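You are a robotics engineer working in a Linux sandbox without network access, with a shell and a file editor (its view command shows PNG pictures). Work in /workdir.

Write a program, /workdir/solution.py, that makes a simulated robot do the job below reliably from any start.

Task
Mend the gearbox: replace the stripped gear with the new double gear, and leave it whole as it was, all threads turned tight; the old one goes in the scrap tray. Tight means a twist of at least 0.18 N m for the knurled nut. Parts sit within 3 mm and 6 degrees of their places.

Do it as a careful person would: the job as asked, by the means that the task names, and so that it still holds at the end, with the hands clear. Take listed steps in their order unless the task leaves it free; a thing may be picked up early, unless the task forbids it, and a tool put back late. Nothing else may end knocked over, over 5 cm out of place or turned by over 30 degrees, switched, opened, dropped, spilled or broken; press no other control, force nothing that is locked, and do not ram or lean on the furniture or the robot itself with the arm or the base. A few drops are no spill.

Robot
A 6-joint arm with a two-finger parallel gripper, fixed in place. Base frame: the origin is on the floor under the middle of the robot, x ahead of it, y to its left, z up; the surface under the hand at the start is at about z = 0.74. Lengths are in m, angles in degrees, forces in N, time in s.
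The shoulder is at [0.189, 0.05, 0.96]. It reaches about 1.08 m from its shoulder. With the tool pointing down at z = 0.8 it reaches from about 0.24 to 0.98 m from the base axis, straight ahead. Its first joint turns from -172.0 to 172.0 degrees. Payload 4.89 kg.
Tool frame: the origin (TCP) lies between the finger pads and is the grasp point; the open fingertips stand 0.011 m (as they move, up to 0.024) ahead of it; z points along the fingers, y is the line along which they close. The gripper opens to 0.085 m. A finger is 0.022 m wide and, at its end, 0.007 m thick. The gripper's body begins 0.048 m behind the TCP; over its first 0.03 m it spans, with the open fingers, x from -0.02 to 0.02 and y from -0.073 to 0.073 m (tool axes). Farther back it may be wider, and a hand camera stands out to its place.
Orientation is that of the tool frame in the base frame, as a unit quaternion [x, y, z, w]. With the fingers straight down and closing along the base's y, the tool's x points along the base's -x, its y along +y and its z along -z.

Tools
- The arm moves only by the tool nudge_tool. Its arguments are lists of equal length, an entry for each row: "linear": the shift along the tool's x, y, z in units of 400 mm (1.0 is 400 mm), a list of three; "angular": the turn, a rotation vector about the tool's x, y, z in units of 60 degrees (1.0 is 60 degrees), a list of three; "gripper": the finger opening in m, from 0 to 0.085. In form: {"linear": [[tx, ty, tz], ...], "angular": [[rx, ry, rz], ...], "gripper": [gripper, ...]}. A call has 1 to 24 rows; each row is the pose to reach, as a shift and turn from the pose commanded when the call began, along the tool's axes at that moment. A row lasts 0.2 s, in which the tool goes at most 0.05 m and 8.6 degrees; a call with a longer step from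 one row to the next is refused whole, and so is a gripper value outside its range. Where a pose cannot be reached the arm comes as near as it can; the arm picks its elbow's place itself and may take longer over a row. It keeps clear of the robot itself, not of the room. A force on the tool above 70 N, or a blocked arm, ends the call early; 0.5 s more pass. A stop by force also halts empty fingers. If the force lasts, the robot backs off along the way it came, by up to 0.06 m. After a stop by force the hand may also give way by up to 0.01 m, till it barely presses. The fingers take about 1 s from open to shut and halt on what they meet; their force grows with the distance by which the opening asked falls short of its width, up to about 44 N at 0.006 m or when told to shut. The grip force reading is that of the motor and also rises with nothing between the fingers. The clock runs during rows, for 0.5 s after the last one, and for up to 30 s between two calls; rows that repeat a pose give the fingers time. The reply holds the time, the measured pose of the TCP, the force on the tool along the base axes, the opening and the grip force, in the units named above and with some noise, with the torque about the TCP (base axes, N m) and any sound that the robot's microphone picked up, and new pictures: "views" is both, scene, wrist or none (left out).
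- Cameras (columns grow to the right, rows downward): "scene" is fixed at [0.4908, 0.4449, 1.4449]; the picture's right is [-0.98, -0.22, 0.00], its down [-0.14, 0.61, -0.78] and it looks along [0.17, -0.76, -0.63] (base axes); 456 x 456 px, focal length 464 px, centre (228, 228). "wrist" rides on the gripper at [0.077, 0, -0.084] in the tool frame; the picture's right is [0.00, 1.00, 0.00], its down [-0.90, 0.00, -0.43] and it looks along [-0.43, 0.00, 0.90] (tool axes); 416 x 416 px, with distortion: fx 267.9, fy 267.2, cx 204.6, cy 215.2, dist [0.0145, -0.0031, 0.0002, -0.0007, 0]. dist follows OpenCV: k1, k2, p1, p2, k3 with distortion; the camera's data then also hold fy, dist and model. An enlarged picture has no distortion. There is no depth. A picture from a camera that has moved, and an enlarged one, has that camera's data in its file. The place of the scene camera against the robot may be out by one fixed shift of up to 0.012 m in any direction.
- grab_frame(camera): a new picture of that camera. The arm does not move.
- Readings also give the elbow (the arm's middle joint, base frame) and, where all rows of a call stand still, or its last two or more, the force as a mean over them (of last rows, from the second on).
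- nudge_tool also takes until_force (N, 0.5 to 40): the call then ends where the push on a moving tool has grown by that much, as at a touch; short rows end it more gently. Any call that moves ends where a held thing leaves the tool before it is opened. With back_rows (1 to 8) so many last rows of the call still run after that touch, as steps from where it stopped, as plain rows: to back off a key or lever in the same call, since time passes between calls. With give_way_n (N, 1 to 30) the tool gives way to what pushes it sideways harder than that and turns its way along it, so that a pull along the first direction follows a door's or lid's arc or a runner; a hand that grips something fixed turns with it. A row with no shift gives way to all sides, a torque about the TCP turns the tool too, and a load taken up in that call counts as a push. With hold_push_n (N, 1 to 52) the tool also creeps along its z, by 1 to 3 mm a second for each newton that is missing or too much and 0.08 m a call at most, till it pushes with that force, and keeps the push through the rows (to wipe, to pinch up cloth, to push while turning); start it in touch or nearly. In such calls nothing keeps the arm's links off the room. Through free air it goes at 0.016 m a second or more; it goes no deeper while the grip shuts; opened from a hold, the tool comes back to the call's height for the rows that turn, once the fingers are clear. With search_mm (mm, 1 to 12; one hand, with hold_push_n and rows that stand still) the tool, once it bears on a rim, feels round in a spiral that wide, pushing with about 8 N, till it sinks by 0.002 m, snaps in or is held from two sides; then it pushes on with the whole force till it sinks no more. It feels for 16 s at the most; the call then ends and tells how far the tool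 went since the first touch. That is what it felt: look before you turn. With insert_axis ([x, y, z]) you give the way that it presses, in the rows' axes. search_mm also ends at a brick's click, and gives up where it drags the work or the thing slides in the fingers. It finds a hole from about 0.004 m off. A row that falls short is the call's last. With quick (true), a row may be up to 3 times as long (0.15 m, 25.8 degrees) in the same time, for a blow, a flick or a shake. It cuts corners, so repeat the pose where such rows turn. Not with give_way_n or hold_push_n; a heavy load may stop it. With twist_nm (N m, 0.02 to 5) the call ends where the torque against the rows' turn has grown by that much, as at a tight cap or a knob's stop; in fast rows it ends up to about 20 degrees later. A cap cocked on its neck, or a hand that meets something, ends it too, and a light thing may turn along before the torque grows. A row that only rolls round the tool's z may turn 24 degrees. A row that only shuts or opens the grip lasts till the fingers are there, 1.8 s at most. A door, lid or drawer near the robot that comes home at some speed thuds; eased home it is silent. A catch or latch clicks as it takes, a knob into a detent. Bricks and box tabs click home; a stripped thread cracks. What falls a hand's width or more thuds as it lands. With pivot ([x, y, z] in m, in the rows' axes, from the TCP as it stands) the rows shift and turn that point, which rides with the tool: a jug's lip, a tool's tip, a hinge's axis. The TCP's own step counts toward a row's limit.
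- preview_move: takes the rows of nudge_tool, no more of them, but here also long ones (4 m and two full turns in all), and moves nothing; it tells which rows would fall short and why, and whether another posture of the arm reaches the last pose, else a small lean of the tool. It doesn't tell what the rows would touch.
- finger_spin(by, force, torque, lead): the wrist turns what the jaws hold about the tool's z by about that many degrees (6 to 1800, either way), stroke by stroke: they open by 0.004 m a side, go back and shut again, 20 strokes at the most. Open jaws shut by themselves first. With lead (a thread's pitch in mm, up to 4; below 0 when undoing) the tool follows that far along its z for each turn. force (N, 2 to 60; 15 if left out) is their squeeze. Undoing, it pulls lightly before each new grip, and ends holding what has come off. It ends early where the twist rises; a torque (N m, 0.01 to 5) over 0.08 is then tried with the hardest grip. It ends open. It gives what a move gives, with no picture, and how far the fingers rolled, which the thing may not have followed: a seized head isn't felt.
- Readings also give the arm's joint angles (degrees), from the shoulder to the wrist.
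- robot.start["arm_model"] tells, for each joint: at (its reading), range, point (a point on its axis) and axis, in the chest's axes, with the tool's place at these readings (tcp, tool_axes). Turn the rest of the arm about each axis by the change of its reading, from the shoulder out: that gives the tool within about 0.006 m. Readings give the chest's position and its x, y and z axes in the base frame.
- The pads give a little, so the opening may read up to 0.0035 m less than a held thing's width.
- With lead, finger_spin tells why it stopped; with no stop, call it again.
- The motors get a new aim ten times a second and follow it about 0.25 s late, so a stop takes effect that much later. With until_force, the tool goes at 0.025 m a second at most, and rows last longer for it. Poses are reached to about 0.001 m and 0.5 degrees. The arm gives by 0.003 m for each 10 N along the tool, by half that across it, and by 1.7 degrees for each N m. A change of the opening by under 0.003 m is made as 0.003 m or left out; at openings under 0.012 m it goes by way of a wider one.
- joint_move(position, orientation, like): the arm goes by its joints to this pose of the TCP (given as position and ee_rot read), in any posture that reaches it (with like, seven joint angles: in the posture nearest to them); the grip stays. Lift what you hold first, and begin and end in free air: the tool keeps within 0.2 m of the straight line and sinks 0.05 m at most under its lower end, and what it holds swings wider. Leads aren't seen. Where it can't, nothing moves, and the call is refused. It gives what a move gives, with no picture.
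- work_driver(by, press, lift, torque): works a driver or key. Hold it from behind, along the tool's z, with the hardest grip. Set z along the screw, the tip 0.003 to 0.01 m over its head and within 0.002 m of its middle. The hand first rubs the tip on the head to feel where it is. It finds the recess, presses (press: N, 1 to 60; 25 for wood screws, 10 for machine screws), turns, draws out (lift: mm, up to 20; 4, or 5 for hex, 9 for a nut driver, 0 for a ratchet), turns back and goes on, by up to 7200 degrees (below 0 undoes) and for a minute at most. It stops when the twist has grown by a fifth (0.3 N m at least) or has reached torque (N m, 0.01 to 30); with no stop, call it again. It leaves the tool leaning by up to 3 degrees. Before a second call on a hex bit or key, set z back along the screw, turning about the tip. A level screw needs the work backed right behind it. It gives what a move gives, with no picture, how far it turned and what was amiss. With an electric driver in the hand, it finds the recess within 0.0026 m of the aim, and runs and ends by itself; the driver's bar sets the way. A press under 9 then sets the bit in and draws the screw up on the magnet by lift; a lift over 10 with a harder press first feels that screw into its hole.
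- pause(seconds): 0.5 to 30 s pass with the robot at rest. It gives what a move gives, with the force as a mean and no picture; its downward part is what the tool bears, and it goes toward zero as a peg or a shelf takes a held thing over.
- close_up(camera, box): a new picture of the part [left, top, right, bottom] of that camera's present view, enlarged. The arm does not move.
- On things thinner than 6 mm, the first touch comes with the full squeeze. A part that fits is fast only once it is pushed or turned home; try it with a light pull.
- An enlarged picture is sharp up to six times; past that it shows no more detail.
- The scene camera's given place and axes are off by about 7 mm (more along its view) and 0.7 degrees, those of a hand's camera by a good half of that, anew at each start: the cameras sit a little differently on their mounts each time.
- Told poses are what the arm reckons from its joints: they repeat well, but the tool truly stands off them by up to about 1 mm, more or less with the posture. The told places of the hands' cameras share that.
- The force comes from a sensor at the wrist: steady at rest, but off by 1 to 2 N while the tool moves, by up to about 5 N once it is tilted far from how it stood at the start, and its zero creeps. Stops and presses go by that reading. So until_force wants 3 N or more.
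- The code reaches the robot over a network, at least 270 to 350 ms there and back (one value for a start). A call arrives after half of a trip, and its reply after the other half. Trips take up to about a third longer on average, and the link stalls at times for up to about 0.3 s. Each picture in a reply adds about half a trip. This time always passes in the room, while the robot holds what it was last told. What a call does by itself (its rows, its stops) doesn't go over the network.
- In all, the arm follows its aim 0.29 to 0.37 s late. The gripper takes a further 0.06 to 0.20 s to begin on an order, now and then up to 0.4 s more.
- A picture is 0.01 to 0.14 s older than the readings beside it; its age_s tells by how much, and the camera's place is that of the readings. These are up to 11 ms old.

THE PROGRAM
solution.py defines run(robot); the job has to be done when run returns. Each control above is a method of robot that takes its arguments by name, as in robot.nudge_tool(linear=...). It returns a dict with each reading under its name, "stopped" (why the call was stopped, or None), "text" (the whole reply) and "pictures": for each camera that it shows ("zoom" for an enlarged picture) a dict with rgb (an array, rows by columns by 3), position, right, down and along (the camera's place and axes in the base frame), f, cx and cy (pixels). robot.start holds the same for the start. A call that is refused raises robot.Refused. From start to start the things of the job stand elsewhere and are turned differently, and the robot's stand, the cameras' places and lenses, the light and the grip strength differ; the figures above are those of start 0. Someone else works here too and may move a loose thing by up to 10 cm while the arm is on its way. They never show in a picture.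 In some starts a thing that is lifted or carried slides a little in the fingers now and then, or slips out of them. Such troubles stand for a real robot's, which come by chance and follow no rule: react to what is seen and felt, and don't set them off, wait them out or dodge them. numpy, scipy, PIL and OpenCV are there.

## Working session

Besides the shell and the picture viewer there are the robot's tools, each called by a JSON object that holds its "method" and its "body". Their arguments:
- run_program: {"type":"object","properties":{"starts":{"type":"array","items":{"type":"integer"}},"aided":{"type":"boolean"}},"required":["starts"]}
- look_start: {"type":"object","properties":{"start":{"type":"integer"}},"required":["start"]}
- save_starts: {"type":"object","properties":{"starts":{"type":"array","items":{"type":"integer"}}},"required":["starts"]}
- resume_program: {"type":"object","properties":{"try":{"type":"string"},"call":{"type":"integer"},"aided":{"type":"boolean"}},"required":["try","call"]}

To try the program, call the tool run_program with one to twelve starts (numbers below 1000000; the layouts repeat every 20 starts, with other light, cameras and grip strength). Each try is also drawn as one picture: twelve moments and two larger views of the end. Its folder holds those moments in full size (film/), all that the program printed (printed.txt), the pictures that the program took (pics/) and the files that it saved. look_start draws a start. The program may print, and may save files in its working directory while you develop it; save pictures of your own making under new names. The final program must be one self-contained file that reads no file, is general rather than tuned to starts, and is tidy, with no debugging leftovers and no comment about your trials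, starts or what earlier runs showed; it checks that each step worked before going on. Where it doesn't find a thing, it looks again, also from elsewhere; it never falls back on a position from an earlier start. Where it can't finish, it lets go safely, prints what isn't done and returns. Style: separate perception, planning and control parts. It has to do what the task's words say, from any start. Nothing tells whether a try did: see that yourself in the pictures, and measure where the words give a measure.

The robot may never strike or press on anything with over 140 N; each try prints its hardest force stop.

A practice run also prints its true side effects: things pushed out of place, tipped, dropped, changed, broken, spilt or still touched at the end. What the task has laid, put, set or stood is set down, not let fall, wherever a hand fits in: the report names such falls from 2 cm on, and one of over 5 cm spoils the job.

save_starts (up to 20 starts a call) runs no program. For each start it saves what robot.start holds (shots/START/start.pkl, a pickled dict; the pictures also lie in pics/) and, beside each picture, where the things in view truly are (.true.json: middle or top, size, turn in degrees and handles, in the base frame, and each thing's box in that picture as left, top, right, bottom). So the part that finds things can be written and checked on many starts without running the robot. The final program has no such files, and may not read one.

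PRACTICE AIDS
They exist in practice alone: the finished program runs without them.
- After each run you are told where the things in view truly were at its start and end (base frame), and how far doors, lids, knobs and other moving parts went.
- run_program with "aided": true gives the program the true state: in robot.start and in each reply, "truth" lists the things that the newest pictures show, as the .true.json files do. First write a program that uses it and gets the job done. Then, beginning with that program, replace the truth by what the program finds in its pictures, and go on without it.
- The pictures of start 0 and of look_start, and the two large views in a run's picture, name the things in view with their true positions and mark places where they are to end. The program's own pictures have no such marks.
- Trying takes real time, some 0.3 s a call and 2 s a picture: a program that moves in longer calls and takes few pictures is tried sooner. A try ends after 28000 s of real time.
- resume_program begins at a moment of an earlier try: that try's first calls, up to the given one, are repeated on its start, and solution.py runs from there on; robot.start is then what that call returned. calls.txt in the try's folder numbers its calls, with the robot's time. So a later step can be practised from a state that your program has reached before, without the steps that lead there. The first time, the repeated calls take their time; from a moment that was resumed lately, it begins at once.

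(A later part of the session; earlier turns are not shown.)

```bash
cd /workdir && cat src/c_plan.py
```

```text
# ======================================================================================
# Planning
# ======================================================================================

TABLE_Z = 0.74
HOVER = 60 * MM                 # how far short of a grasp the hand stops to look
JAW_ROOM = 16 * MM              # how much wider than a part the fingers open
SHUT = 13 * MM                  # the opening of fingers that touch or push
SHOVE_RUN_UP = 24 * MM          # how far short of a part a push begins
LEANS = (-60 * DEG, 40 * DEG)   # how far the hand can lean near the board: camera up, camera down


class Grip:
    """A place to close the fingers on a part: across `width`, between two heights on its axis,
    with the fingertips at height `tips`. On a hub they must not go lower, for the wheel is there.
    The hand can be turned about the axis in steps of `period`, and set off along the part's x by `offsets`."""

    def __init__(self, width, low, high, tips, period=30 * DEG, hub=False, offsets=(0,)):
        self.width, self.low, self.high, self.tips = np.array([width, low, high, tips]) * MM
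        self.period, self.hub, self.offsets = period, hub, np.array(offsets) * MM

    def contact(self, tool):
        """The length of the line of contact with the pads, for a tool pose in the part's frame."""
        line = tool.inv().apply(np.outer(np.linspace(self.low, self.high, 21), UP))
        on_pad = (np.abs(line[:, 0]) < 10.5 * MM) & (line[:, 2] < fingertip(self.width) - 0.5 * MM)
        return on_pad.mean() * (self.high - self.low)


class Part:
    """A loose part: how it looks, how it is gripped, where it belongs, and where it is.
    It is fitted with the first of its grips."""

    def __init__(self, name, shape, colour, grips, seat, pin_top):
        self.name, self.shape, self.colour, self.grips = name, shape, colour, grips
        self.seat = seat                    # its place in the gearbox
        self.entry = pin_top - seat[2]      # how far above its seat it meets its pin
        self.seated = True
        self.pose = None                    # where it rests, if that is known
        self.last_place = None              # where it was, if not
        self.tumbled = False                # it may lie any way up
        self.shunned = []                   # hand yaws at which the fingers met something

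    def rest(self, pose, seated=False):
        self.pose, self.seated, self.tumbled, self.shunned = pose, seated, False, []

    def lose(self, place, tumbled):
        self.pose, self.seated, self.last_place = None, False, place
        self.tumbled |= tumbled


class Hold:
    """A part in the hand: by which grip, and its pose in the tool frame."""

    def __init__(self, part, grip, pose):
        self.part, self.grip, self.pose = part, grip, pose
        self.doubtful = False

    @property
    def square(self):
        """Whether the part can be fitted like this, by an upright hand."""
        return self.grip is self.part.grips[0] and not self.doubtful and abs(self.pose.p[0]) < 15 * MM \
            and (hand_pose([0, 0, 0], 0) * self.pose).tilt < 3.5 * DEG

    def corners(self, tool):
        return (tool * self.pose).apply(self.part.shape.corners)


def make_parts():
    """The two nuts, the bridge, the output gear, the stripped gear and the new gear."""
    wheel, bar = Grip(55.5, 0, 8, 1.3), Grip(28, 0, 8, 1.3, np.pi, offsets=range(-60, 61, 20))
    nuts = [Part("knurled nut", NUT_SHAPE, BLACK, [Grip(26, 4, 14, 3)], seat, STUD_TOP) for seat in NUT_SEATS]
    bridge = Part("bearing bridge", BRIDGE_SHAPE, METAL, [bar], BRIDGE_SEAT, STUD_TOP)
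    output = Part("output gear", OUTPUT_SHAPE, BLUE, [Grip(14, 8, 26, 11, hub=True), wheel], OUTPUT_SEAT, AXLE_TOP)
    old, new = (Part(name, DOUBLE_SHAPE, colour, [Grip(23, 8, 20, 9.7, SMALL_PITCH, hub=True), wheel],
                     DOUBLE_SEAT, AXLE_TOP) for name, colour in (("stripped gear", ORANGE), ("new double gear", GREEN)))
    new.seated = False
    return nuts, bridge, output, old, new


class Bench:
    """What is known about the things on the table."""

    def __init__(self):
        self.board_z = TABLE_Z + BOARD_THICKNESS
        self.board = self.frame = self.tray = None
        self.plan = self.bare = None        # a grid over the board, and where it is bare
        self.fixtures = []
        self.nuts, self.bridge, self.output, self.old, self.new = make_parts()
        self.parts = [*self.nuts, self.bridge, self.output, self.old, self.new]

    @property
    def plate_z(self):
        return self.board_z + PLATE_ABOVE_BOARD

    @property
    def safe_z(self):
        """The height above which nothing on the board is in the way."""
        return self.plate_z + GEARBOX_TOP + 8 * MM

    def seat(self, part):
        return self.frame * Pose(part.seat)

    def place_board(self, board):
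        self.board = board.at_height(self.board_z)
        self.plan = Plan(board.p, 0.42, self.board_z, 1.5 * MM)

    def place_gearbox(self, frame):
        self.frame = frame
        for part in self.parts:
            if part.seated:
                part.pose = self.seat(part)

    def things(self, *skip):
        """What stands on the board besides the parts to skip, as (colour, convex point set)."""
        things = [(GREY, solid) for solid in self.fixtures]
        groups = [(self.frame, BLACK, [GEARBOX_BASE]), (self.frame, METAL, GEARBOX_METAL),
                  (self.frame, BRASS, [MOTOR_PINION]), (self.tray, RED, TRAY_SOLIDS)]
        groups += [(part.pose, part.colour, part.shape.bulk) for part in self.parts if part not in skip]
        return things + [(colour, pose.apply(solid)) for pose, colour, solids in groups
                         if pose is not None for solid in solids]

    def at_gearbox(self, part):
        """Whether a part is in the gearbox, lies on it or leans on it."""
        corners = part.pose.apply(part.shape.corners)
        return beyond(self.frame, PLATE_SIZE, corners).min() < 3 * MM and corners[:, 2].max() > self.plate_z - 8 * MM

    def in_tray(self, part):
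        return self.tray is not None and beyond(self.tray, TRAY_SIZE, part.pose.p) < -8 * MM \
            and part.pose.apply(part.shape.corners)[:, 2].min() < self.board_z + 12 * MM

    def on_stud(self, part):
        return part in self.nuts and part.pose.tilt < 12 * DEG and any(
            apart(part.pose.p, self.seat(nut).p) < 4 * MM for nut in self.nuts) \
            and 25 * MM < part.pose.p[2] - self.plate_z < STUD_TOP + 2 * MM

    def buries(self, point):
        """Whether the middle of a part at a point would be in the gearbox's plate, or under it."""
        return beyond(self.frame, PLATE_SIZE, point) < 0 and point[2] < self.plate_z + 2 * MM

    def floor(self, part):
        """The height at which a part would lie flat, where it is."""
        return self.board_z + TRAY_FLOOR * self.in_tray(part)

    def lies_flat(self, part):
        return part.pose.tilt < 9 * DEG and abs(part.pose.p[2] - self.floor(part)) < 2.5 * MM

    def settle(self, part, pose):
        """Takes a roughly measured pose; a part that is about level, or about on its seat, is so."""
        part.pose, part.tumbled = level(pose.p, pose.yaw) if pose.tilt < 7 * DEG else pose, True
        if self.lies_flat(part):
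            part.pose = level([*pose.p[:2], self.floor(part)], pose.yaw)
        elif part not in self.nuts and pose.tilt < 6 * DEG and np.linalg.norm(pose.p - self.seat(part).p) < 2 * MM:
            part.rest(self.seat(part), seated=True)

    def likely_places(self, picture, pixels, last):
        """The points that pixels show on the gearbox or the board, nearest to `last` first; then those just off it."""
        points = []
        for pixel in pixels:
            high = picture.cast(self.plate_z + 15 * MM, pixel)
            on_gearbox = beyond(self.frame, PLATE_SIZE, high) < 0
            points.append(high if on_gearbox else picture.cast(self.board_z + 10 * MM, pixel))
        return sorted((point for point in points if beyond(self.board, BOARD_SIZE, point) < 40 * MM),
                      key=lambda point: (beyond(self.board, BOARD_SIZE, point) > 0,
                                         apart(point, self.frame.p if last is None else last)))


class Relief:
    """The height of whatever stands on the table. What is beside the board is not known, and
    is taken to rise with the distance from it."""

    MARGINS = np.array([8, 5, 3, 1.5]) * MM

    def __init__(self, bench, *skip):
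        self.plan = plan = bench.plan
        off = beyond(bench.board, BOARD_SIZE + 12 * MM, plan.points)
        ground = np.where(off < 0, 0, 1.4 * np.maximum(off - 30 * MM, 0) - BOARD_THICKNESS) + bench.board_z
        tops = np.zeros(ground.shape, np.float32)
        for solid in sorted((solid for _, solid in bench.things(*skip)), key=lambda solid: solid[:, 2].max()):
            fill(tops, plan.cells(solid), solid[:, 2].max())
        for part in skip:
            if part.seated:     # its own pin is inside it
                fill(tops, plan.cells(part.pose.apply(stretch(circle(5 * MM), 0, 0))), part.pose.p[2])
        self.heights = np.maximum(ground, tops).astype(np.float32)
        self.grown = np.dstack([cv2.dilate(self.heights, disc(round(margin / plan.cell))) for margin in self.MARGINS])

    def room(self, points):
        """How much room the points have to their sides, up to the widest margin; 0 for none."""
        return self.MARGINS[np.all(points[:, 2:] > self.plan.read(self.grown, points), axis=0)].max(initial=0)


class Reach:
    """Which poses the arm can take in its present posture, from the robot's arm model."""

    MARGIN = 13 * DEG
    LOWEST_WRIST = TABLE_Z + 0.15       # keeps the wrist's housings above everything on the board

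    def __init__(self, start):
        model = start["arm_model"]
        chest = Pose(start["chest position"], Rotation.from_matrix(np.transpose(start["chest axes"])))
        used = [i for i, (low, high) in enumerate(model["range"]) if high > low]
        self.rest = np.array(model["at"])[used] * DEG
        self.limits = np.array(model["range"])[used] * DEG + [self.MARGIN, -self.MARGIN]
        self.points = chest.apply(np.array(model["point"])[used])
        self.axes = chest.rot.apply(np.array(model["axis"])[used])
        self.tool = chest * Pose(model["tcp"], Rotation.from_matrix(np.transpose(model["tool_axes"])))
        self.base = self.points[0]

    def forward(self, joints):
        """The tool's pose, its Jacobian and a point on each joint's axis."""
        link, columns = Pose(), []
        for point, axis, turn in zip(self.points, self.axes, joints - self.rest):
            columns.append((link.apply(point), link.rot.apply(axis)))
            rot = Rotation.from_rotvec(axis * turn)
            link = link * Pose(point - rot.apply(point), rot)
        tool = link * self.tool
        jacobian = np.array([[*np.cross(axis, tool.p - point), *axis] for point, axis in columns]).T
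        return tool, jacobian, np.array([point for point, _ in columns])

    def inward(self, point):
        """The direction from a point towards the robot."""
        return np.arctan2(self.base[1] - point[1], self.base[0] - point[0])

    def twist(self, tool):
        """How far the hand is rolled from having its camera towards the robot."""
        return wrap(tool.yaw - self.inward(tool.p))

    def allows(self, tool):
        joints = self.rest.copy()
        joints[0] += wrap(self.inward(tool.p) - self.inward(self.tool.p))
        joints[-1] -= self.twist(tool) - self.twist(self.tool)
        for _ in range(25):
            joints = np.clip(joints, *self.limits.T)
            pose, jacobian, points = self.forward(joints)
            error = pose.change_to(tool)
            if np.linalg.norm(error) < 0.5 * MM:
                return points[-3:-1, 2].min() > self.LOWEST_WRIST
            joints += np.clip(jacobian.T @ np.linalg.solve(jacobian @ jacobian.T + 1e-4 * np.eye(6), error),
                              -0.4, 0.4)
        return False

    def first(self, candidates):
        return next((tool for tool in candidates if self.allows(tool)), None)

    def span(self, z):
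        """How far from the first joint's axis an upright hand can be at a height."""
        return next(radius for radius in np.arange(1.2, 0, -0.01)
                    if self.allows(hand_pose([self.base[0] + radius, self.base[1], z], np.pi)))


class Planner:
    """Chooses the hand's poses: to look, to grip, to set down, to fit, and on the way there."""

    def __init__(self, bench, reach, camera):
        self.bench, self.reach, self.camera = bench, reach, camera
        housing = camera.apply(stretch(rectangle(54 * MM, 54 * MM), -30 * MM, 5 * MM))
        wrist = stretch(circle(47 * MM, corners=8), -0.3, -0.1)

        def hand(*openings):
            return spread([solid for opening in openings for solid in hand_solids(opening)] + [housing, wrist], 4 * MM)

        self.span = reach.span(bench.safe_z + 50 * MM) - 10 * MM
        self.open_hand, self.shut_hand = hand(FULL_OPENING), hand(SHUT)
        self.hands = {grip: hand(grip.width, grip.width + JAW_ROOM) for part in bench.parts for grip in part.grips}

    @property
    def working_yaw(self):
        """The hand's yaw at the gearbox: fingers closing across it, the wrist near mid range."""
        return self.easier(self.bench.frame, 0.0)

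    def easier(self, pose, turn):
        """Of the two hand yaws in line with a pose's own plus `turn`, the one that twists the wrist less."""
        return min((pose.yaw + turn, pose.yaw + turn + np.pi),
                   key=lambda yaw: abs(self.reach.twist(hand_pose(pose.p, yaw))))

    def route(self, start, target, hold):
        """Waypoints over everything on the board; the last is the target, or above it if it is low.
        A slanting hand goes upright on the way."""
        poses = [start, target]
        if max(slant(start), slant(target)) > 30 * DEG:
            poses[1:1] = [hand_pose(pose.p, pose.yaw) for pose in poses]
        hang = [pose.p[2] - hold.corners(pose)[:, 2].min() for pose in poses if hold]
        least_z = self.bench.safe_z + max([fingertip(0.0) + 3 * MM] + hang)
        if start.is_near(target.at_height(start.p[2]), 6 * MM, 10 * DEG):
            return [target.at_height(max(target.p[2], min(start.p[2], least_z)))]
        return [self.within_reach(pose.at_height(max(pose.p[2], least_z))) for pose in poses]

    def within_reach(self, pose):
        """The pose, drawn in towards the robot as far as needed."""
        inward = heading(self.reach.inward(pose.p))
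        return self.reach.first(pose.shifted(inward * d) for d in np.arange(0, 0.16, 0.01)) or pose

    # ---- views

    def view(self, target, yaw, height, back, side=0.0, lean=0.0):
        """The tool pose that puts the camera `height` above a point, `back` from it along its own yaw."""
        place = target + UP * height + back * heading(yaw) + side * heading(yaw + np.pi / 2)
        return hand_pose(place, yaw, lean) * Pose(-self.camera.p)

    def overview(self, target, yaw, height):
        """A reachable pose from which the camera sees far around a point, or None."""
        return self.reach.first(self.view(target, yaw, rise, rise * np.tan(lean + 11 * DEG), lean=lean)
                                for rise in height * np.array([1, 0.85, 0.7]) for lean in np.arange(0, 41, 8) * DEG)

    def board_views(self):
        """Views of the board: the whole of it first, then each end from nearer by, then from higher up."""
        board = self.bench.board
        yaw = self.easier(board, np.pi / 2)
        for along, turn, height in ((0, 0, 0.47), (0.18, 25, 0.36), (-0.18, -25, 0.36), (0, 30, 0.55)):
            pose = self.overview(board.apply([along, 0, 0]), yaw + turn * DEG, height)
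            if pose is not None:
                yield pose

    def gearbox_view(self):
        return self.reach.first(self.view(self.bench.frame.p, self.working_yaw, 0.175, 0.07, side)
                                for side in (0, 0.04, -0.04, 0.08, -0.08))

    def calibration_views(self):
        """Views of the plate that differ in yaw, in height and in sideways place."""
        centre, yaw = self.bench.frame.p, self.working_yaw
        way = -np.sign(self.reach.twist(hand_pose(centre, yaw))) or 1.0
        views = [(2, 0.25, 0.045, 0.0), (1, 0.35, 0.05, 0.0), (1, 0.18, 0.03, 0.0),
                 (0, 0.25, 0.045, 0.085), (0, 0.25, 0.045, -0.085)]
        poses = [self.view(centre, yaw + way * quarters * np.pi / 2, height, back, side)
                 for quarters, height, back, side in views]
        return [pose for pose in poses if self.reach.allows(pose)]

    def inspection_views(self, point):
        """Up to four slanting views of a point, from as different sides as the arm can manage."""
        relief, views = Relief(self.bench), []
        height = max(self.bench.safe_z + 0.12 - point[2], 0.19)
        for twist in np.arange(-135, 136, 22.5) * DEG:
            poses = (self.view(point, self.reach.inward(point) + twist, height, height * np.tan(lean + 36 * DEG),
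                               lean=lean) for lean in np.array([0, 8, 16]) * DEG)
            views.append(self.reach.first(pose for pose in poses if relief.room(pose.apply(self.open_hand)) > 5 * MM))
        views = [view for view in views if view is not None]
        return [views[i] for i in np.unique(np.rint(np.linspace(0, len(views) - 1, 4)).astype(int))] if views else []

    # ---- gripping

    def grasp(self, part, present):
        """The best tool pose and hold to pick a part up with, or None. The hand is square to the part
        if it can be; else the part is held so that it can be set down as nearly upright as possible."""
        relief, best = Relief(self.bench, part), (np.inf, None)
        for cost, grip, yaw, pitch in sorted(self.grasp_turns(part, present), key=lambda option: option[0]):
            if cost >= best[0]:
                break
            if not self.reach.allows(part.pose * backed_off(hand_pose([0, 0, 0], yaw, pitch), HOVER)):
                continue
            for extra, on_part in self.grasp_places(grip, yaw, pitch):
                if cost + extra >= best[0]:
                    break
                tool = part.pose * on_part
                room = relief.room(tool.apply(self.hands[grip]))
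                room = room and min(room, relief.room(backed_off(tool, 25 * MM).apply(self.hands[grip])))
                total_cost = cost + extra + (Relief.MARGINS[0] - room) / MM
                if room and total_cost < best[0]:
                    if not (self.reach.allows(tool) and self.reach.allows(tool.raised(25 * MM))):
                        break
                    best = total_cost, (tool, Hold(part, grip, on_part.inv()))
        return best[1]

    def grasp_turns(self, part, present):
        """The ways to turn the hand against a part, as (cost, grip, yaw, pitch) in the part's frame."""
        for grip in part.grips:
            for yaw, pitch in itertools.product(np.arange(0, 2 * np.pi - 1e-6, grip.period),
                                                np.arange(-180, 180, 4) * DEG):
                tool = part.pose * hand_pose([0, 0, 0], yaw, pitch)
                askew = np.arcsin(min(abs(tool.rot.apply([0, 1, 0])[2]), 1))
                if slant(tool) > 1e-3 - LEANS[0] or askew > 40 * DEG:
                    continue
                cost = 4 * (bool(pitch) or grip is not part.grips[0]) + 2 * (grip is not part.grips[0])
                cost += 15 * abs(pitch - np.clip(pitch, *LEANS)) + 2 * abs(pitch) + 2 * slant(tool) + 3 * askew
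                cost += 0.3 * abs(self.reach.twist(tool)) + 0.5 * abs(wrap(tool.yaw - present.yaw))
                cost += 5 * sum(abs(wrap(tool.yaw - other, np.pi)) < 25 * DEG for other in part.shunned)
                if part.shape.oblong:
                    cost += abs(self.reach.twist(self.bench.seat(part) * hand_pose([0, 0, 0], yaw)))
                yield cost, grip, yaw, pitch

    def grasp_places(self, grip, yaw, pitch):
        """The ways to lay the pads on a grip, as (cost, tool pose in the part's frame), cheapest first."""
        middle, places = (grip.low + grip.high) / 2, []
        for aside, back in itertools.product(np.arange(-9, 10, 3) * MM, np.arange(-3, 9.1, 1.5) * MM):
            tool = hand_pose(UP * middle, yaw, pitch) * Pose([aside, 0, middle - grip.tips - back - fingertip(grip.width)])
            contact = grip.contact(tool)
            if contact < 3.5 * MM or (grip.hub and tool.apply(self.hands[grip])[:, 2].min() < grip.tips - 0.6 * MM):
                continue
            cost = 0.5 * max(8 - contact / MM, 0) + 0.1 * (abs(aside) + abs(back)) / MM
            places += [(cost + 6 * bool(x) + 0.03 * abs(x) / MM, tool.shifted([x, 0, 0])) for x in grip.offsets]
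        return sorted(places, key=lambda place: place[0])

    def shove(self, part):
        """The ends of a level stroke of the shut fingers that pushes a part to where it can be gripped, or None."""
        bench, relief, options = self.bench, Relief(self.bench, part), []
        fixed = Relief(bench, *(loose for loose in bench.parts if not loose.seated))
        body = part.pose.apply(spread(part.shape.bulk, 6 * MM))
        middle = body.mean(axis=0)
        for cost, start, way in self.shove_starts(part, body):
            for length in np.arange(0, 0.15, 8 * MM):
                end, shift = start.shifted(way * length), way * max(length - 0.6 * SHOVE_RUN_UP, 0)
                if not relief.room(end.apply(self.shut_hand)) or beyond(bench.board, BOARD_SIZE, middle + shift) > -20 * MM:
                    break
                cost += 20 * np.mean(fixed.plan.read(fixed.heights, body + shift) > body[:, 2] + 3 * MM)
                if length > SHOVE_RUN_UP:
                    lying = level(middle + shift, part.pose.yaw).at_height(bench.board_z)
                    gain = np.mean([self.room_to_grip(r, part.grips[0], lying) for r in (relief, fixed)]) / MM
                    too_far = max(apart(lying.p, self.reach.base) - self.span, 0) / MM
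                    options.append((cost + 0.02 * length / MM + 0.2 * too_far - gain, start, end))
        return next((stroke for _, *stroke in sorted(options, key=lambda option: option[0])
                     if self.reach.allows(stroke[1])), None)

    def shove_starts(self, part, body):
        """The reachable ways to begin a push, as (cost, tool pose, direction). The fingers may point outwards."""
        middle = body.mean(axis=0)
        outwards = heading(self.reach.inward(middle) + np.pi / 2)
        for turn, aside in itertools.product(range(0, 360, 90 if part.shape.oblong else 30), (0, 8 * MM, -8 * MM)):
            way, yaw = heading(part.pose.yaw + turn * DEG), self.easier(part.pose, (turn + 90) * DEG)
            along = (body - middle) @ way
            tips = middle + way * (along.min() - SHOVE_RUN_UP) + np.cross(UP, way) * aside
            heel = body[along < along.min() + 6 * MM, 2].min()
            hands = (backed_off(hand_pose(tips, yaw).varied([0, 0, 0, *outwards * lean]), fingertip(SHUT))
                     for lean in np.array([0, 15, 30]) * DEG)
            start = self.reach.first(hand.raised(heel + 2 * MM - hand.apply(self.shut_hand)[:, 2].min()) for hand in hands)
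            if start:
                shunned = sum(abs(wrap(start.yaw - other, np.pi)) < 25 * DEG for other in part.shunned)
                yield 0.1 * abs(aside) / MM + 2 * slant(start) + 5 * shunned, start, way

    def room_to_grip(self, relief, grip, pose):
        """The most room that an upright hand has at a part that lies flat."""
        return max(relief.room((pose * hand_pose([x, 0, grip.tips + fingertip(grip.width)], yaw)).apply(self.hands[grip]))
                   for x in grip.offsets for yaw in np.arange(0, np.pi, max(grip.period, 45 * DEG)))

    # ---- setting down

    def parking(self, hold, present):
        """The tool pose that sets the held part on bare board near its seat, as upright as the hand
        can turn it, where an upright hand can reach it; or None."""
        bench, plan, hand = self.bench, self.bench.plan, self.hands[hold.grip]
        relief = Relief(bench, hold.part)
        bare = bench.bare & (np.abs(relief.heights - bench.board_z) < 1 * MM)
        spare = cv2.distanceTransform(bare.astype(np.uint8), cv2.DIST_L2, 3) * plan.cell
        near = np.linalg.norm((plan.points - self.reach.base)[..., :2], axis=-1) < self.span
        places = plan.points[::6, ::6][(near & (spare > 15 * MM))[::6, ::6]]
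        body = hold.pose.apply(spread(hold.part.shape.bulk, 6 * MM))
        leans = np.arange(LEANS[0], LEANS[1] + 1e-3, 1 * DEG)
        ideal = 0.0 if hold.square else min(leans, key=lambda lean: (hand_pose([0, 0, 0], 0, lean) * hold.pose).tilt)
        options = []
        for yaw, lean in itertools.product(self.working_yaw + np.arange(0, 360, 30) * DEG,
                                           {ideal, 0.9 * ideal, 0.75 * ideal}):
            tool = hand_pose([0, 0, 0], yaw, lean)
            points = tool.apply(np.vstack([body, hand[hand[:, 2] > -20 * MM]]))
            low = points[points[:, 2] < points[:, 2].min() + 20 * MM]
            margins = plan.read(spare, places[:, None] + low).min(axis=1)
            wanted = 28 * MM if (tool * hold.pose).tilt < 45 * DEG else 60 * MM     # for a leaning hand to come
            costs = 10 * np.linalg.norm(places - bench.seat(hold.part).p, axis=1) + 40 * np.maximum(wanted - margins, 0)
            found = 0
            for i in np.argsort(costs)[margins[np.argsort(costs)] > 5 * MM]:
                there = tool.shifted(places[i] + UP * (0.1 * MM - low[:, 2].min()))
                if relief.room(there.raised(0.5 * MM).apply(hand)) > 5 * MM:
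                    turning = 0.3 * abs(self.reach.twist(there)) + 0.2 * abs(wrap(yaw - present.yaw))
                    options.append((costs[i] + turning + 20 * (there * hold.pose).tilt, there))
                    found += 1
                    if found == 3:
                        break
        return self.reach.first(tool for _, tool in sorted(options, key=lambda option: option[0]))

    def tray_place(self, hold):
        """The tool pose that sets the held part in the middle of the tray, or None."""
        relief = Relief(self.bench, hold.part)
        tools = [hand_pose(self.bench.tray.p + UP * TRAY_FLOOR, self.working_yaw + turn * DEG) * Pose(-hold.pose.p)
                 for turn in (0, 45, -45, 90, -90, 135, -135)]
        return self.reach.first(sorted(tools, key=lambda tool: -relief.room(tool.apply(self.hands[hold.grip]))))

    def seating(self, hold, mate_phase):
        """The upright tool pose at which the held part is on its seat. A gear is turned to mesh
        with the small gear beside it, which has a tooth towards `mate_phase`."""
        frame, yaw = self.bench.frame, self.working_yaw
        now = (hand_pose([0, 0, 0], yaw) * hold.pose).yaw
        if hold.part.shape.oblong:
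            yaw += wrap(frame.yaw - now)
        elif mate_phase is not None:
            ahead = (mate_phase - frame.yaw) * SMALL_TEETH
            yaw += wrap(frame.yaw + np.pi + (np.pi - ahead) / BIG_TEETH - now, BIG_PITCH)
        return hand_pose(self.bench.seat(hold.part).p, yaw) * Pose(-hold.pose.p)
```

```bash
cd /workdir && cat src/d_control.py; sed -n 1,260p src/e_job.py
```

```text
# ======================================================================================
# Control
# ======================================================================================

MOST_ROWS = 24      # in one call


class Dropped(Setback):
    """The held part has left the fingers."""


class Arm:
    """Moves the tool to poses in the base frame, keeping track of the pose last commanded."""

    def __init__(self, robot, reach):
        self.robot, self.reach = robot, reach
        self.read(robot.start)
        self.resync()
        self.grip = min(self.opening, FULL_OPENING)
        self.held_width = None

    def read(self, reply):
        self.pose = Pose(reply["position"], Rotation.from_quat(reply["ee_rot"]))
        self.opening = reply["opening"]
        self.stopped = reply["stopped"] or ""

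    def resync(self):
        self.aim, self.readings = self.pose, 1

    def send(self, poses, **options):
        """One call of rows. After a free move, the measured pose refines the commanded one."""
        steps = [self.aim.inv() * pose for pose in poses]
        self.read(self.robot.nudge_tool(
            linear=[(step.p / 0.4).tolist() for step in steps],
            angular=[(step.rot.as_rotvec() / (60 * DEG)).tolist() for step in steps],
            gripper=[float(self.grip)] * len(steps), **options))
        self.aim = poses[-1]
        short = not self.pose.is_near(self.aim, 4 * MM, 2.5 * DEG)
        if self.stopped or short or set(options) - {"until_force"}:
            self.resync()
        else:
            self.readings += 1
            self.aim = self.aim.varied(self.aim.change_to(self.pose) / min(self.readings, 5))
        if self.held_width and (self.opening < self.held_width - 4.5 * MM or "left the tool" in self.stopped):
            self.held_width = None
            raise Dropped("the part has left the fingers")
        return not self.stopped and not short

    def line(self, target, step):
        """The rows, of at most `step`, that go straight to a pose."""
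        change = self.aim.change_to(target)
        count = int(np.ceil(max(np.linalg.norm(change[:3]) / step, np.linalg.norm(change[3:]) / (8 * DEG), 1)))
        return [self.aim.varied(change * (row + 1) / count) for row in range(count)]

    def travel(self, target, step):
        """Goes straight to a pose; tells whether it got there."""
        poses = self.line(target, step) + [target]
        return all(self.send(poses[row:row + MOST_ROWS]) for row in range(0, len(poses), MOST_ROWS))

    def move(self, target):
        """A move through free air, turning the way that the wrist's range allows."""
        twists = self.reach.twist(self.aim), self.reach.twist(target)
        legs = [target]
        if abs(twists[1] - twists[0]) > 150 * DEG:
            half = Pose((self.aim.p + target.p) / 2, target.rot)
            legs.insert(0, half.turned(np.mean(twists) - self.reach.twist(half)))
        step = 20 * MM if self.held_width else 40 * MM
        for leg in legs:
            if not self.travel(leg, step) and (self.stopped or not self.travel(leg, step / 2)):
                raise Setback(f"the arm did not get where it was sent ({self.stopped or 'out of reach'})")

    def feel(self, target, step=2 * MM, force=4.0, **options):
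        """Goes slowly towards a pose, in one call; tells whether it met something on the way."""
        step = max(step, np.linalg.norm(target.p - self.aim.p) / (MOST_ROWS - 0.5))
        return not self.send(self.line(target, step), until_force=force, **options)

    def search(self):
        """Presses lightly and feels round for the hole."""
        self.send([self.aim] * 3, hold_push_n=8, search_mm=4)

    def twirl(self, axis, angle, push=True):
        """Turns the hand about an upright axis, pressing down lightly if asked."""
        count = int(np.ceil(abs(angle) / (8 * DEG)))
        poses = [level(axis, angle * (row + 1) / count) * Pose(-axis) * self.aim for row in range(count)]
        self.send(poses, **({"hold_push_n": 3, "give_way_n": 3} if push else {}))

    def set_fingers(self, opening):
        self.held_width = None
        if abs(opening - self.opening) > 1.5 * MM or opening != self.grip:
            self.grip = opening
            self.send([self.aim] * 3)

    def close_on(self, width):
        """Shuts the fingers; tells whether they hold something about that wide."""
        self.set_fingers(0.0)
        if -3.5 * MM < self.opening - width < 2.5 * MM:
            self.held_width = width
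        return self.held_width is not None

    def spin(self, turns, torque, width):
        """Turns a nut stroke by stroke, following its thread; gives the turns made."""
        reply = self.robot.finger_spin(by=360 * turns, force=30, torque=torque,
                                       lead=float(np.copysign(THREAD_PITCH_MM, turns)))
        self.read(reply)
        self.resync()
        holding = abs(self.opening - width) < 3 * MM
        self.held_width, self.grip = (width, 0.0) if holding else (None, min(self.opening, FULL_OPENING))
        return abs(reply["fingers rolled"]) / 360


class Eyes:
    """Takes pictures with the hand camera and the scene camera."""

    def __init__(self, robot, arm):
        self.robot, self.arm = robot, arm
        self.lens = robot.start["pictures"]["wrist"]
        self.camera = arm.pose.inv() * told_camera(self.lens)       # in the tool frame
        self.mount, self.gains = Pose(), np.ones(3)

    def scene(self):
        size = self.robot.start["pictures"]["scene"]["rgb"].shape[0]
        return Picture(self.robot.close_up(camera="scene", box=[0, 0, size, size])["pictures"]["zoom"])

    def look(self, points=None):
        """A picture from the hand camera, enlarged on the points if there are any."""
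        size = self.lens["rgb"].shape[0]
        left, top, side = 0, 0, size
        if points is not None:
            local = (self.arm.pose * self.camera * self.mount).inv().apply(points)
            pixels = local[:, :2] / np.maximum(local[:, 2:], 0.02) * self.lens["f"]
            pixels = np.clip(pixels + [self.lens["cx"], self.lens["cy"]], 0, size)
            side = int(np.clip(np.ptp(pixels, axis=0).max(), size / 5, size))
            corner = (pixels.min(axis=0) + pixels.max(axis=0) - side) / 2
            left, top = (int(c) for c in np.clip(corner, 0, size - side))
        shot = self.robot.close_up(camera="wrist", box=[left, top, left + side, top + side])
        hand = [self.arm.pose.apply(solid) for solid in hand_solids(self.arm.opening)]
        return Picture(shot["pictures"]["zoom"], self.mount, hand, self.gains)


# ======================================================================================
# The job
# ======================================================================================

TRIES = 12                  # attempts at one step
TIGHTENING_TORQUE = 0.3     # N m


class Job:
    """Works through the steps. Before each attempt at one it takes stock of where everything is,
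    and a step counts as done only when that shows it."""

    def __init__(self, robot):
        reach = Reach(robot.start)
        self.refused = robot.Refused
        self.arm = Arm(robot, reach)
        self.eyes = Eyes(robot, self.arm)
        self.bench = bench = Bench()
        self.planner = Planner(bench, reach, self.eyes.camera)
        self.hold = None            # the part in the hand
        self.close_view = None      # the latest picture of the gearbox
        self.measured = self.stock_taken = False

        def off(name, part):
            return f"take off {name}", lambda: not bench.at_gearbox(part), lambda: self.take_off(part)

        def on(name, part):
            return f"fit {name}", lambda: part.seated, lambda: self.put_on(part)

        self.steps = [
            off("the first nut", bench.nuts[0]),
            off("the second nut", bench.nuts[1]),
            off("the bridge", bench.bridge),
            off("the output gear", bench.output),
            ("put the stripped gear in the scrap tray", self.is_scrapped, self.scrap),
            on("the new gear", bench.new),
            on("the output gear", bench.output),
            on("the bridge", bench.bridge),
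            on("and tighten the first nut", bench.nuts[1]),
            on("and tighten the second nut", bench.nuts[0]),
            ("leave the stripped gear in the scrap tray", self.is_scrapped, self.scrap),
        ]

    def work(self):
        while self.steps:
            name, done, attempt = self.steps[0]
            self.persist(done, attempt)
            print(f"Done: {name}.")
            self.steps.pop(0)

    def persist(self, done, attempt):
        for tries_left in reversed(range(TRIES + 1)):
            try:
                if not self.stock_taken:
                    self.take_stock()
                if done():
                    return
                if tries_left:
                    self.stock_taken = False
                    attempt()
            except (Setback, self.refused, np.linalg.LinAlgError) as setback:
                print(f"Setback: {setback}.")
        raise Trouble("too many attempts have failed")

    def withdraw(self):
        """Sets down whatever is held, and takes the hand up and away."""
        arm = self.arm
        with contextlib.suppress(Trouble, self.refused):
            self.empty_hand()
        with contextlib.suppress(Trouble, self.refused):
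            if arm.held_width:
                arm.feel(arm.aim.at_height(self.bench.board_z), 3 * MM)
                self.let_go(arm.opening)
        with contextlib.suppress(Trouble, self.refused):
            arm.move(self.planner.within_reach(arm.aim.at_height(max(arm.aim.p[2], self.bench.safe_z + 0.12))))

    # ---- getting about

    def go(self, target, opening=None):
        """Moves to a pose over everything on the board, and feels its way down to it.
        The fingers change their opening only once the hand is up."""
        arm = self.arm
        *waypoints, last = self.planner.route(arm.aim, target, self.hold)
        for pose in waypoints:
            if not pose.is_near(arm.aim, 3 * MM, 2 * DEG):
                arm.move(pose)
        arm.grip = opening or arm.grip
        arm.move(last)
        if opening:
            arm.set_fingers(opening)
        if not last.is_near(target, 0.5 * MM, 1 * DEG) and arm.feel(target, 5 * MM, 8.0):
            arm.move(last)
            raise Setback("something is in the way")

    def look_from(self, view, points=None):
        self.go(view, FULL_OPENING)
        return self.eyes.look(points)

    # ---- finding out where things are

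    def take_stock(self):
        self.empty_hand()
        if not self.measured:
            self.measure()
        self.sight_gearbox()
        bench, picture = self.bench, self.survey()
        for part in bench.parts:
            if part.pose and not part.seated and not self.is_there(part, picture):
                part.lose(part.pose.p, tumbled=False)
        for part in bench.parts:
            if part.pose is None:
                self.find(part)
        bench.fixtures = bench.fixtures or find_fixtures(picture, bench.board, bench.things())
        self.stock_taken = True

    def survey(self):
        """Looks at the whole board, for the tray and the bare places."""
        bench = self.bench
        for view in self.planner.board_views():
            picture = self.look_from(view)
            if bench.bare is None:
                board, whole = find_board(picture, bench.board_z)
                bench.place_board(board if whole else bench.board)
            bench.bare = bench.plan.lay(picture, TEAL.mask(picture)) > 0.8
            bench.tray = find_tray(picture, bench.board, bench.tray)
            if bench.tray:
                return picture
        raise Trouble("the scrap tray is not to be seen")

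    def find_board(self):
        """Finds the board with the scene camera, or else by looking round, and sets the colours by it."""
        bench, planner = self.bench, self.planner
        board, _ = find_board(self.eyes.scene(), bench.board_z)
        for azimuth in np.array([-40, -10, 20, 50, -70]) * DEG:
            target = planner.reach.base * [1, 1, 0] + 0.65 * heading(azimuth) + UP * bench.board_z
            view = None if board else planner.overview(target, azimuth + np.pi, 0.45)
            if view:
                board, _ = find_board(self.look_from(view), bench.board_z)
        for _ in range(4 if board else 0):
            bench.place_board(board)
            for view in itertools.islice(planner.board_views(), 1):
                picture = self.look_from(view)
                seen, whole = find_board(picture, bench.board_z)
                board = seen or board
                if whole:
                    bench.place_board(board)
                    self.eyes.gains *= white_balance(picture, board)
                    return
        raise Trouble("the project board is not to be seen")

    def find_gearbox(self):
        bench = self.bench
        for view in self.planner.board_views():
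            picture = self.look_from(view)
            frame = find_gearbox(picture, bench.board)
            if frame and self.measured:
                frame = level(frame.p, bench.frame.yaw + wrap(frame.yaw - bench.frame.yaw, np.pi))
            elif frame:
                frame = face_output_gear(picture, frame)
            if frame:
                return bench.place_gearbox(frame)
        raise Trouble("the gearbox is not to be seen")

    def measure(self):
        """Calibrates the hand camera on the gearbox's plate, whose height it feels by a touch on the bridge."""
        bench, arm, planner = self.bench, self.arm, self.planner
        self.find_board()
        self.find_gearbox()
        around = PLATE_SHAPE.surroundings(bench.frame, 18 * MM)
        pictures = [self.look_from(view, around) for view in planner.calibration_views()]
        if len(pictures) < 3:
            raise Trouble("the gearbox is out of reach")
        _, frame, agreement = calibrate(pictures, bench.frame)
        if agreement < 0.6:
            raise Setback("the pictures of the gearbox do not agree")
        top = frame.apply([-35 * MM, 0, BRIDGE_SEAT[2] + BRIDGE_SHAPE.height])
        touch = backed_off(hand_pose(top, planner.working_yaw), fingertip(SHUT))
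        self.go(touch.raised(22 * MM), SHUT)
        met = arm.feel(touch.raised(-10 * MM), 1.5 * MM, 3.0)
        rise = arm.pose.p[2] - touch.p[2]
        arm.move(touch.raised(35 * MM))
        if not met or abs(rise) > 7 * MM:
            raise Setback("the bridge is not where it was seen")
        bench.board_z += rise
        bench.place_board(bench.board)
        self.eyes.mount, frame, _ = calibrate(pictures, frame.raised(rise))
        bench.place_gearbox(frame)
        self.sight_gearbox()
        if not frame.is_near(bench.frame, 3 * MM, 2 * DEG):
            raise Setback("the gearbox has been moved")
        self.measured = True

    def sight_gearbox(self):
        """Measures the gearbox's pose from close by; if it is not plainly there, seeks it first."""
        bench = self.bench
        for least in (0.85, GOOD_FIT):
            view = self.planner.gearbox_view()
            if view is None:
                raise Trouble("the gearbox is out of reach")
            self.close_view = self.look_from(view, PLATE_SHAPE.surroundings(bench.frame, 12 * MM))
            frame, agreement = fit(self.close_view, PLATE_SHAPE, METAL, bench.frame, 10 * MM,
                                   hidden_by=gearbox_works(bench.frame))
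            if agreement > least:
                return bench.place_gearbox(frame)
            self.find_gearbox()
        raise Setback("the gearbox could not be measured")

    def evidence(self, part, picture):
        bench = self.bench
        return evidence(picture, part.colour, bench.board, bench.things(part), bench.board_z + 12 * MM)

    def is_there(self, part, picture):
        return shows(picture, self.evidence(part, picture), part.shape, part.pose)

    def is_home(self, part):
        """Whether the picture of the gearbox shows a gear or the bridge on its seat."""
        seat = self.bench.seat(part)
        above = [solid for _, solid in self.bench.things(part) if solid[:, 2].max() > seat.p[2] + 4 * MM]
        colour = ANY_SHADE if part.colour is METAL else part.colour
        pose, agreement = fit(self.close_view, part.shape, colour, seat, 4 * MM, hidden_by=above, holes=False)
        return agreement > (GOOD_FIT if colour is ANY_SHADE else 0.4) and apart(pose.p, seat.p) < 2.2 * MM

    def small_teeth(self):
        """The direction of a tooth of the double gear's small wheel, in the gearbox."""
        return tooth_phase(self.close_view, BRIGHT, self.bench.frame.apply(DOUBLE_SEAT + UP * DOUBLE_SHAPE.height))

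    def find(self, part):
        """Looks for a part on its seat, flat on the board, and any way up anywhere."""
        bench, last = self.bench, part.last_place
        near_gearbox = last is not None and beyond(bench.frame, PLATE_SIZE, last) < 30 * MM
        if near_gearbox and part not in bench.nuts and self.is_home(part):
            return part.rest(bench.seat(part), seated=True)
        tried = []
        for view in self.planner.board_views():
            picture = self.look_from(view)
            signs = self.evidence(part, picture)
            flat = [pose for pose in find_footprints(picture, part.shape, signs > 0, bench.board_z, bench.board.p, 0.36)
                    if beyond(bench.board, BOARD_SIZE, pose.p) < 0 < beyond(bench.frame, PLATE_SIZE, pose.p)]
            if flat and not part.tumbled:
                return part.rest(flat[0])
            blobs = bench.likely_places(picture, find_blobs(picture, signs, part.shape, bench.board_z), last)
            points = [pose.p + UP * part.shape.waist for pose in flat]
            points += [blob for blob in blobs if all(apart(blob, point) > 15 * MM for point in points)]
            points.sort(key=lambda point: sum(apart(point, other) < 15 * MM for other in tried))
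            for point in points[:3] + ([last * [1, 1, 0] + UP * bench.plate_z] if near_gearbox else []):
                tried.append(point)
                if self.inspect(part, point):
                    return
        raise Trouble(f"the {part.name} is not to be seen")

    def inspect(self, part, point):
        """Looks at a point from several sides; tells whether that showed how the part lies there."""
        bench = self.bench
        around = stretch(circle(part.shape.radius + 25 * MM), -15 * MM, 25 * MM) + point
        pictures = [self.look_from(view, around) for view in self.planner.inspection_views(point)]
        pose = len(pictures) > 1 and locate(pictures, part.shape, part.colour, bench.board, bench.things(part), point)
        if not pose or bench.buries(pose.apply(UP * part.shape.waist)):
            return False
```

```bash
cd /workdir && sed -n 261,510p src/e_job.py; cat dev/sl.py dev/tl.py dev/build.py
```

```text
        bench.settle(part, pose)
        return True

    def check_grip(self):
        """Measures how the part sits in the fingers; tells whether the picture showed that well."""
        hold, tool = self.hold, self.arm.pose
        guess, shape, colour = tool * hold.pose, hold.part.shape, hold.part.colour
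        if colour is METAL and beyond(self.bench.frame, PLATE_SIZE, guess.p) < 0:
            colour = ANY_SHADE
        picture = self.eyes.look(shape.surroundings(guess, 8 * MM))
        pose = measure_held(picture, shape, colour, guess, tool.rot.apply([0, 1, 0]))
        if pose:
            hold.pose = tool.inv() * pose
        return bool(pose)

    # ---- taking hold and letting go

    def pick_up(self, part):
        """Takes a part from where it is and lifts it; a nut on a stud is unscrewed for that."""
        arm = self.arm
        tool, hold = self.aim_at(part)
        if arm.feel(tool, 3 * MM, 5.0):
            part.shunned.append(tool.yaw)
            arm.move(backed_off(tool, HOVER))
            raise Setback(f"the fingers met something at the {part.name}")
        pose, threaded = part.pose, self.bench.on_stud(part)
        part.lose(pose.p, tumbled=part.seated)
        if not (self.unscrew(hold.grip.width) if threaded else arm.close_on(hold.grip.width)):
            part.tumbled = True
            self.let_go(hold.grip.width)
            raise Setback(f"the {part.name} did not come into the grip")
        if not threaded:
            hold.pose = arm.pose.inv() * pose
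            hold.pose.p[1] = hold.pose.p[1] - hold.pose.apply(UP * hold.grip.low)[1]
        self.hold = hold
        self.lift()

    def aim_at(self, part):
        """Plans a grasp and goes to just short of it; a part that lies flat is measured from there."""
        if part.seated and part.shape is DOUBLE_SHAPE:
            part.pose = level(part.pose.p, self.small_teeth())
        hover = None
        while True:
            grasp = self.planner.grasp(part, self.arm.aim)
            if grasp is None:
                self.shove(part)
                raise Setback(f"the {part.name} lay where the hand could not grip it")
            measured = hover is not None
            hover = backed_off(grasp[0], HOVER)
            self.go(hover, grasp[1].grip.width + JAW_ROOM)
            if measured or not self.bench.lies_flat(part):
                return grasp
            picture = self.eyes.look(part.shape.surroundings(part.pose, 20 * MM))
            pose = measure_flat(picture, part.shape, part.colour, part.pose.p)
            if pose is None:
                there = self.is_there(part, picture)
                if there and part.tumbled:
                    grasp[1].doubtful = True
                    return grasp
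                part.lose(part.pose.p, tumbled=there)
                raise Setback(f"the {part.name} does not lie as it did")
            part.pose = pose

    def shove(self, part):
        """Pushes a part gently out of a tight place, if there is a way to."""
        arm, stroke = self.arm, self.planner.shove(part)
        part.lose(part.pose.p, tumbled=True)
        if stroke:
            start, end = stroke
            part.shunned.append(start.yaw)
            self.go(start, SHUT)
            arm.feel(end, 4 * MM, 10.0)
            part.lose(part.last_place + arm.aim.p - start.p, tumbled=True)
            arm.move(arm.aim.shifted(5 * MM * (start.p - end.p) / apart(start.p, end.p)))

    def unscrew(self, width):
        """Undoes the nut between the fingers; tells whether it has come off and is held."""
        for _ in range(NUT_TURNS):
            self.arm.spin(-2, 1.0, width)
            if "come off" in self.arm.stopped or "nothing" in self.arm.stopped:
                return self.arm.held_width is not None
        return False

    def lift(self):
        """Raises the held part clear of the pins, without lifting the gearbox with it."""
        arm, bench, hold = self.arm, self.bench, self.hold
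        corners = hold.corners(arm.aim)
        z = arm.aim.p[2] + 25 * MM
        if beyond(bench.frame, PLATE_SIZE, corners).min() < 0:
            z = arm.aim.p[2] + bench.plate_z + STUD_TOP + 6 * MM - corners[:, 2].min()
        for _ in range(4):
            if arm.aim.p[2] > z - 1 * MM or not arm.feel(arm.aim.at_height(z), 2.5 * MM, 7.0, give_way_n=3):
                return
        hold.part.lose(corners.mean(axis=0), tumbled=True)
        self.let_go(hold.grip.width)
        raise Setback(f"the {hold.part.name} sticks")

    def let_go(self, width):
        self.hold = None
        self.arm.set_fingers(min(width + JAW_ROOM, FULL_OPENING))
        self.arm.move(backed_off(self.arm.aim, HOVER))

    def set_down(self, tool):
        """Lowers the held part till it touches, and lets go if that is at about the tool pose given."""
        arm, bench, hold = self.arm, self.bench, self.hold
        self.go(tool.raised(40 * MM))
        met = arm.feel(tool.raised(12 * MM), 4 * MM) or arm.feel(tool.raised(-9 * MM), 1.5 * MM)
        pose = arm.pose * hold.pose
        if not met or arm.pose.p[2] - tool.p[2] > 7 * MM:
            bench.bare &= np.linalg.norm(bench.plan.points[..., :2] - pose.p[:2], axis=-1) > 30 * MM
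            arm.move(tool.raised(40 * MM))
            raise Setback(f"the {hold.part.name} found no level place")
        if pose.tilt > 10 * DEG or (hold.part.tumbled and not hold.square):
            hold.part.lose(pose.p, tumbled=True)
        else:
            hold.part.rest(level(pose.p, pose.yaw))
            hold.part.pose = hold.part.pose.at_height(bench.floor(hold.part))
        self.let_go(hold.grip.width)

    def empty_hand(self):
        """Sets the held part down on bare board, or takes note that it has slipped out."""
        if self.hold and not self.arm.held_width:
            self.hold.part.lose((self.arm.pose * self.hold.pose).p, tumbled=True)
            self.hold = None
        if self.hold:
            tool = self.planner.parking(self.hold, self.arm.aim)
            if tool is None:
                raise Trouble(f"there is no free place for the {self.hold.part.name}")
            self.set_down(tool)

    # ---- taking apart

    def take_off(self, part):
        self.pick_up(part)
        self.empty_hand()

    def scrap(self):
        self.pick_up(self.bench.old)
        if not self.hold.square:
            return self.empty_hand()
        tool = self.planner.tray_place(self.hold)
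        if tool is None:
            raise Trouble("the scrap tray is out of reach")
        self.set_down(tool)

    def is_scrapped(self):
        """Whether the stripped gear is in the tray: set down there, unless it can no longer be gripped."""
        old = self.bench.old
        return self.bench.in_tray(old) and not (old.tumbled and self.planner.grasp(old, self.arm.aim))

    # ---- putting together

    def put_on(self, part):
        """Picks a part up and fits it. One that is not held squarely is set down for a new grip."""
        bench = self.bench
        mate_phase = None
        if part is bench.new:
            mate_phase = tooth_phase(self.close_view, BRASS, bench.frame.apply(PINION_TOP))
        elif part is bench.output:
            mate_phase = self.small_teeth()
        self.pick_up(part)
        if self.hold.square and self.check_grip() and self.hold.square:
            self.go(self.planner.seating(self.hold, mate_phase).raised(part.entry + 9 * MM))
            self.check_grip()
            if self.hold.square:
                fasten = self.screw_on if part in bench.nuts else self.slide_on
                return fasten(part, self.planner.seating(self.hold, mate_phase))
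        self.empty_hand()

    def slide_on(self, part, tool):
        """Lowers the held part over its pin and onto its seat."""
        arm = self.arm
        self.go(tool.raised(part.entry + 8 * MM))
        gap = np.inf
        for attempt in range(8):
            met = arm.feel(arm.aim.at_height(tool.p[2] - 9 * MM), 1.5 * MM, 7.0, give_way_n=2)
            gap, before = arm.pose.p[2] - tool.p[2], gap
            if not met or gap > part.entry + 3 * MM:
                break
            if gap < 3.5 * MM:
                if before - gap > 0.7 * MM and attempt < 7:
                    continue
                part.lose(self.bench.seat(part).p, tumbled=True)
                return self.let_go(self.hold.grip.width)
            if before - gap > 1 * MM:
                continue
            if gap > part.entry - 3 * MM or part.shape.oblong:
                arm.search()
            else:
                arm.move(arm.aim.raised(2.5 * MM))
                arm.twirl(self.bench.seat(part).p, 0.35 * BIG_PITCH, push=False)
        self.lift()
        raise Setback(f"the {part.name} does not go down on its seat")

    def screw_on(self, nut, tool):
        """Starts the held nut on its stud; once a light pull shows that its thread has caught, turns it tight."""
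        arm = self.arm
        self.go(tool.raised(nut.entry + 6 * MM))
        for attempt in range(4):
            met = arm.feel(arm.aim.at_height(tool.p[2] + nut.entry - 7 * MM), 1 * MM, 4.0, give_way_n=2)
            gap = arm.pose.p[2] - tool.p[2]
            if not met or gap > nut.entry + 4 * MM:
                break
            if gap > nut.entry or attempt % 2:
                arm.search()
            axis = (arm.pose * self.hold.pose).p
            arm.twirl(axis, -100 * DEG)
            if arm.feel(arm.aim.raised(4 * MM), 1 * MM, 3.5):
                return self.tighten(nut, axis)
            arm.twirl(axis, 100 * DEG, push=False)
        self.lift()
        raise Setback("the nut's thread does not catch")

    def tighten(self, nut, axis):
        """Runs a started nut down its thread. It is tight if it takes the torque at the thread's end."""
        arm, seat, grip = self.arm, self.bench.seat(nut), self.hold.grip
        self.hold = None
        nut.lose(seat.p, tumbled=True)
        arm.set_fingers(grip.width + JAW_ROOM)
        turns, ending = 0.0, ""
        for _ in range(NUT_TURNS):
            tips = seat.p[2] + max(NUT_TURNS - turns, 0) * THREAD_PITCH_MM * MM + grip.tips
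            arm.move(backed_off(hand_pose([*axis[:2], tips], arm.aim.yaw), fingertip(grip.width)))
            turns += arm.spin(2, TIGHTENING_TORQUE, grip.width)
            axis, ending = arm.pose.p, arm.stopped
            if "torque asked for" in ending or "nothing" in ending:
                break
        tight = "torque asked for" in ending and turns > NUT_TURNS - 1.5
        if tight:
            nut.rest(seat, seated=True)
        self.let_go(grip.width)
        if not tight:
            raise Setback("the nut did not run down its thread")


def run(robot):
    job = Job(robot)
    try:
        job.work()
    except Trouble as trouble:
        print(f"Stopped: {trouble}. Not done: " + "; ".join(name for name, _, _ in job.steps) + ".")
    finally:
        job.withdraw()
"""sl.py run:loc ... -> dev/m.png (pictures and evidence); 'redo' as first arg recomputes"""
exec(open('/workdir/dev/lib.py').read())
ims=[]; redo=sys.argv[1]=='redo'
for a in sys.argv[1+redo:]:
    run,i=a.split(':'); L=loadloc(f'/workdir/runs/{run}/loc{int(i):03d}.pkl')
    pose=locate(*L[:6]) if redo else L[6]; print(a,L[5]*1e3,pose and show(pose),pose and pose.apply(UP*L[1].height/2)*1e3,pose and pose.tilt/DEG)
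    x,y=locims(*L[:6],pose); ims+=x+y
sheet(ims,4 if len(ims)<=16 else 8,sz=330 if len(ims)<=16 else 200)
"""tl.py BATCHGLOB [shape] : redo all locates and compare with truth"""
exec(open('/workdir/dev/lib.py').read())
import glob,re
from multiprocessing import Pool
NAMES={'BLACK':'knurled nut','GREEN':'double gear','ORANGE':'stripped','BLUE':'output gear','METAL':'bearing bridge'}
items=[]
for run in sorted(glob.glob('/workdir/runs/'+sys.argv[1])):
    try: L=open(run+'/log.txt').read().split('\n')
    except FileNotFoundError: continue
    T=[]
    for l in L:
        m=re.match(r'\s+TRUE (.*?) \(([-0-9., ]+)\) (\S+) (\S+)',l)
        if m: T.append((m.group(1),np.array(eval(m.group(2))),m.group(3),m.group(4)))
        m=re.match(r'\s+loc(\d+) #\d+ (\w+)',l)
        if m and (len(sys.argv)<3 or sys.argv[2] in m.group(2)): items.append((run,int(m.group(1)),T[-40:]))
def one(a):
    run,i,T=a; L=loadloc(f'{run}/loc{i:03d}.pkl'); name=NAMES[[k for k in NAMES if globals()[k] is L[2]][0]]
    T=[t for t in T if name in t[0] and (name!='double gear' or 'stripped' not in t[0])]
    near=[t for t in T if apart(t[1],L[5])<0.04]; t=near[-1] if near else None
    t0=time.time(); new=locate(*L[:6]); out='%s:%d %s'%(run[14:],i,name[:7])
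    if t: out+=' true z%.0f tilt %s'%(t[1][2]*1e3,t[3])
    for p in (L[6],new):
        out+=' | '+('None' if p is None else ('%s'%((p.apply(UP*L[1].height/2)-t[1])*1e3).round(1) if t else 'NO TRUTH')+' tilt %.0f'%(p.tilt/DEG))
    return out+' %.1fs'%(time.time()-t0)
if __name__=='__main__':
    for r in Pool(2).imap(one,items): print(r)
"""build.py [dev] [stop=N] [resume=runs/xxx:call] [extra=file]"""
import sys
s=''.join(open(f'/workdir/src/{n}.py').read() for n in('a_model','b_see','c_plan','d_control','e_job'))
a=dict(x.split('=') if '=' in x else (x,1) for x in sys.argv[1:])
if 'dev' in a:
    s+=open('/workdir/dev/tail.py').read()
    if 'stop' in a: s+=f"\nSTOP={a['stop']}\n"
    if 'resume' in a:
        run,i=a['resume'].split(':'); st=open(f'/workdir/{run}/state{int(i):03d}.txt').read()
        s+=f"\nRESUME={st}\nSTART0={open(f'/workdir/{run}/start0.txt').read()}\n"
    if 'extra' in a: s+=open(a['extra']).read()
open('/workdir/solution.py','w').write(s)
```

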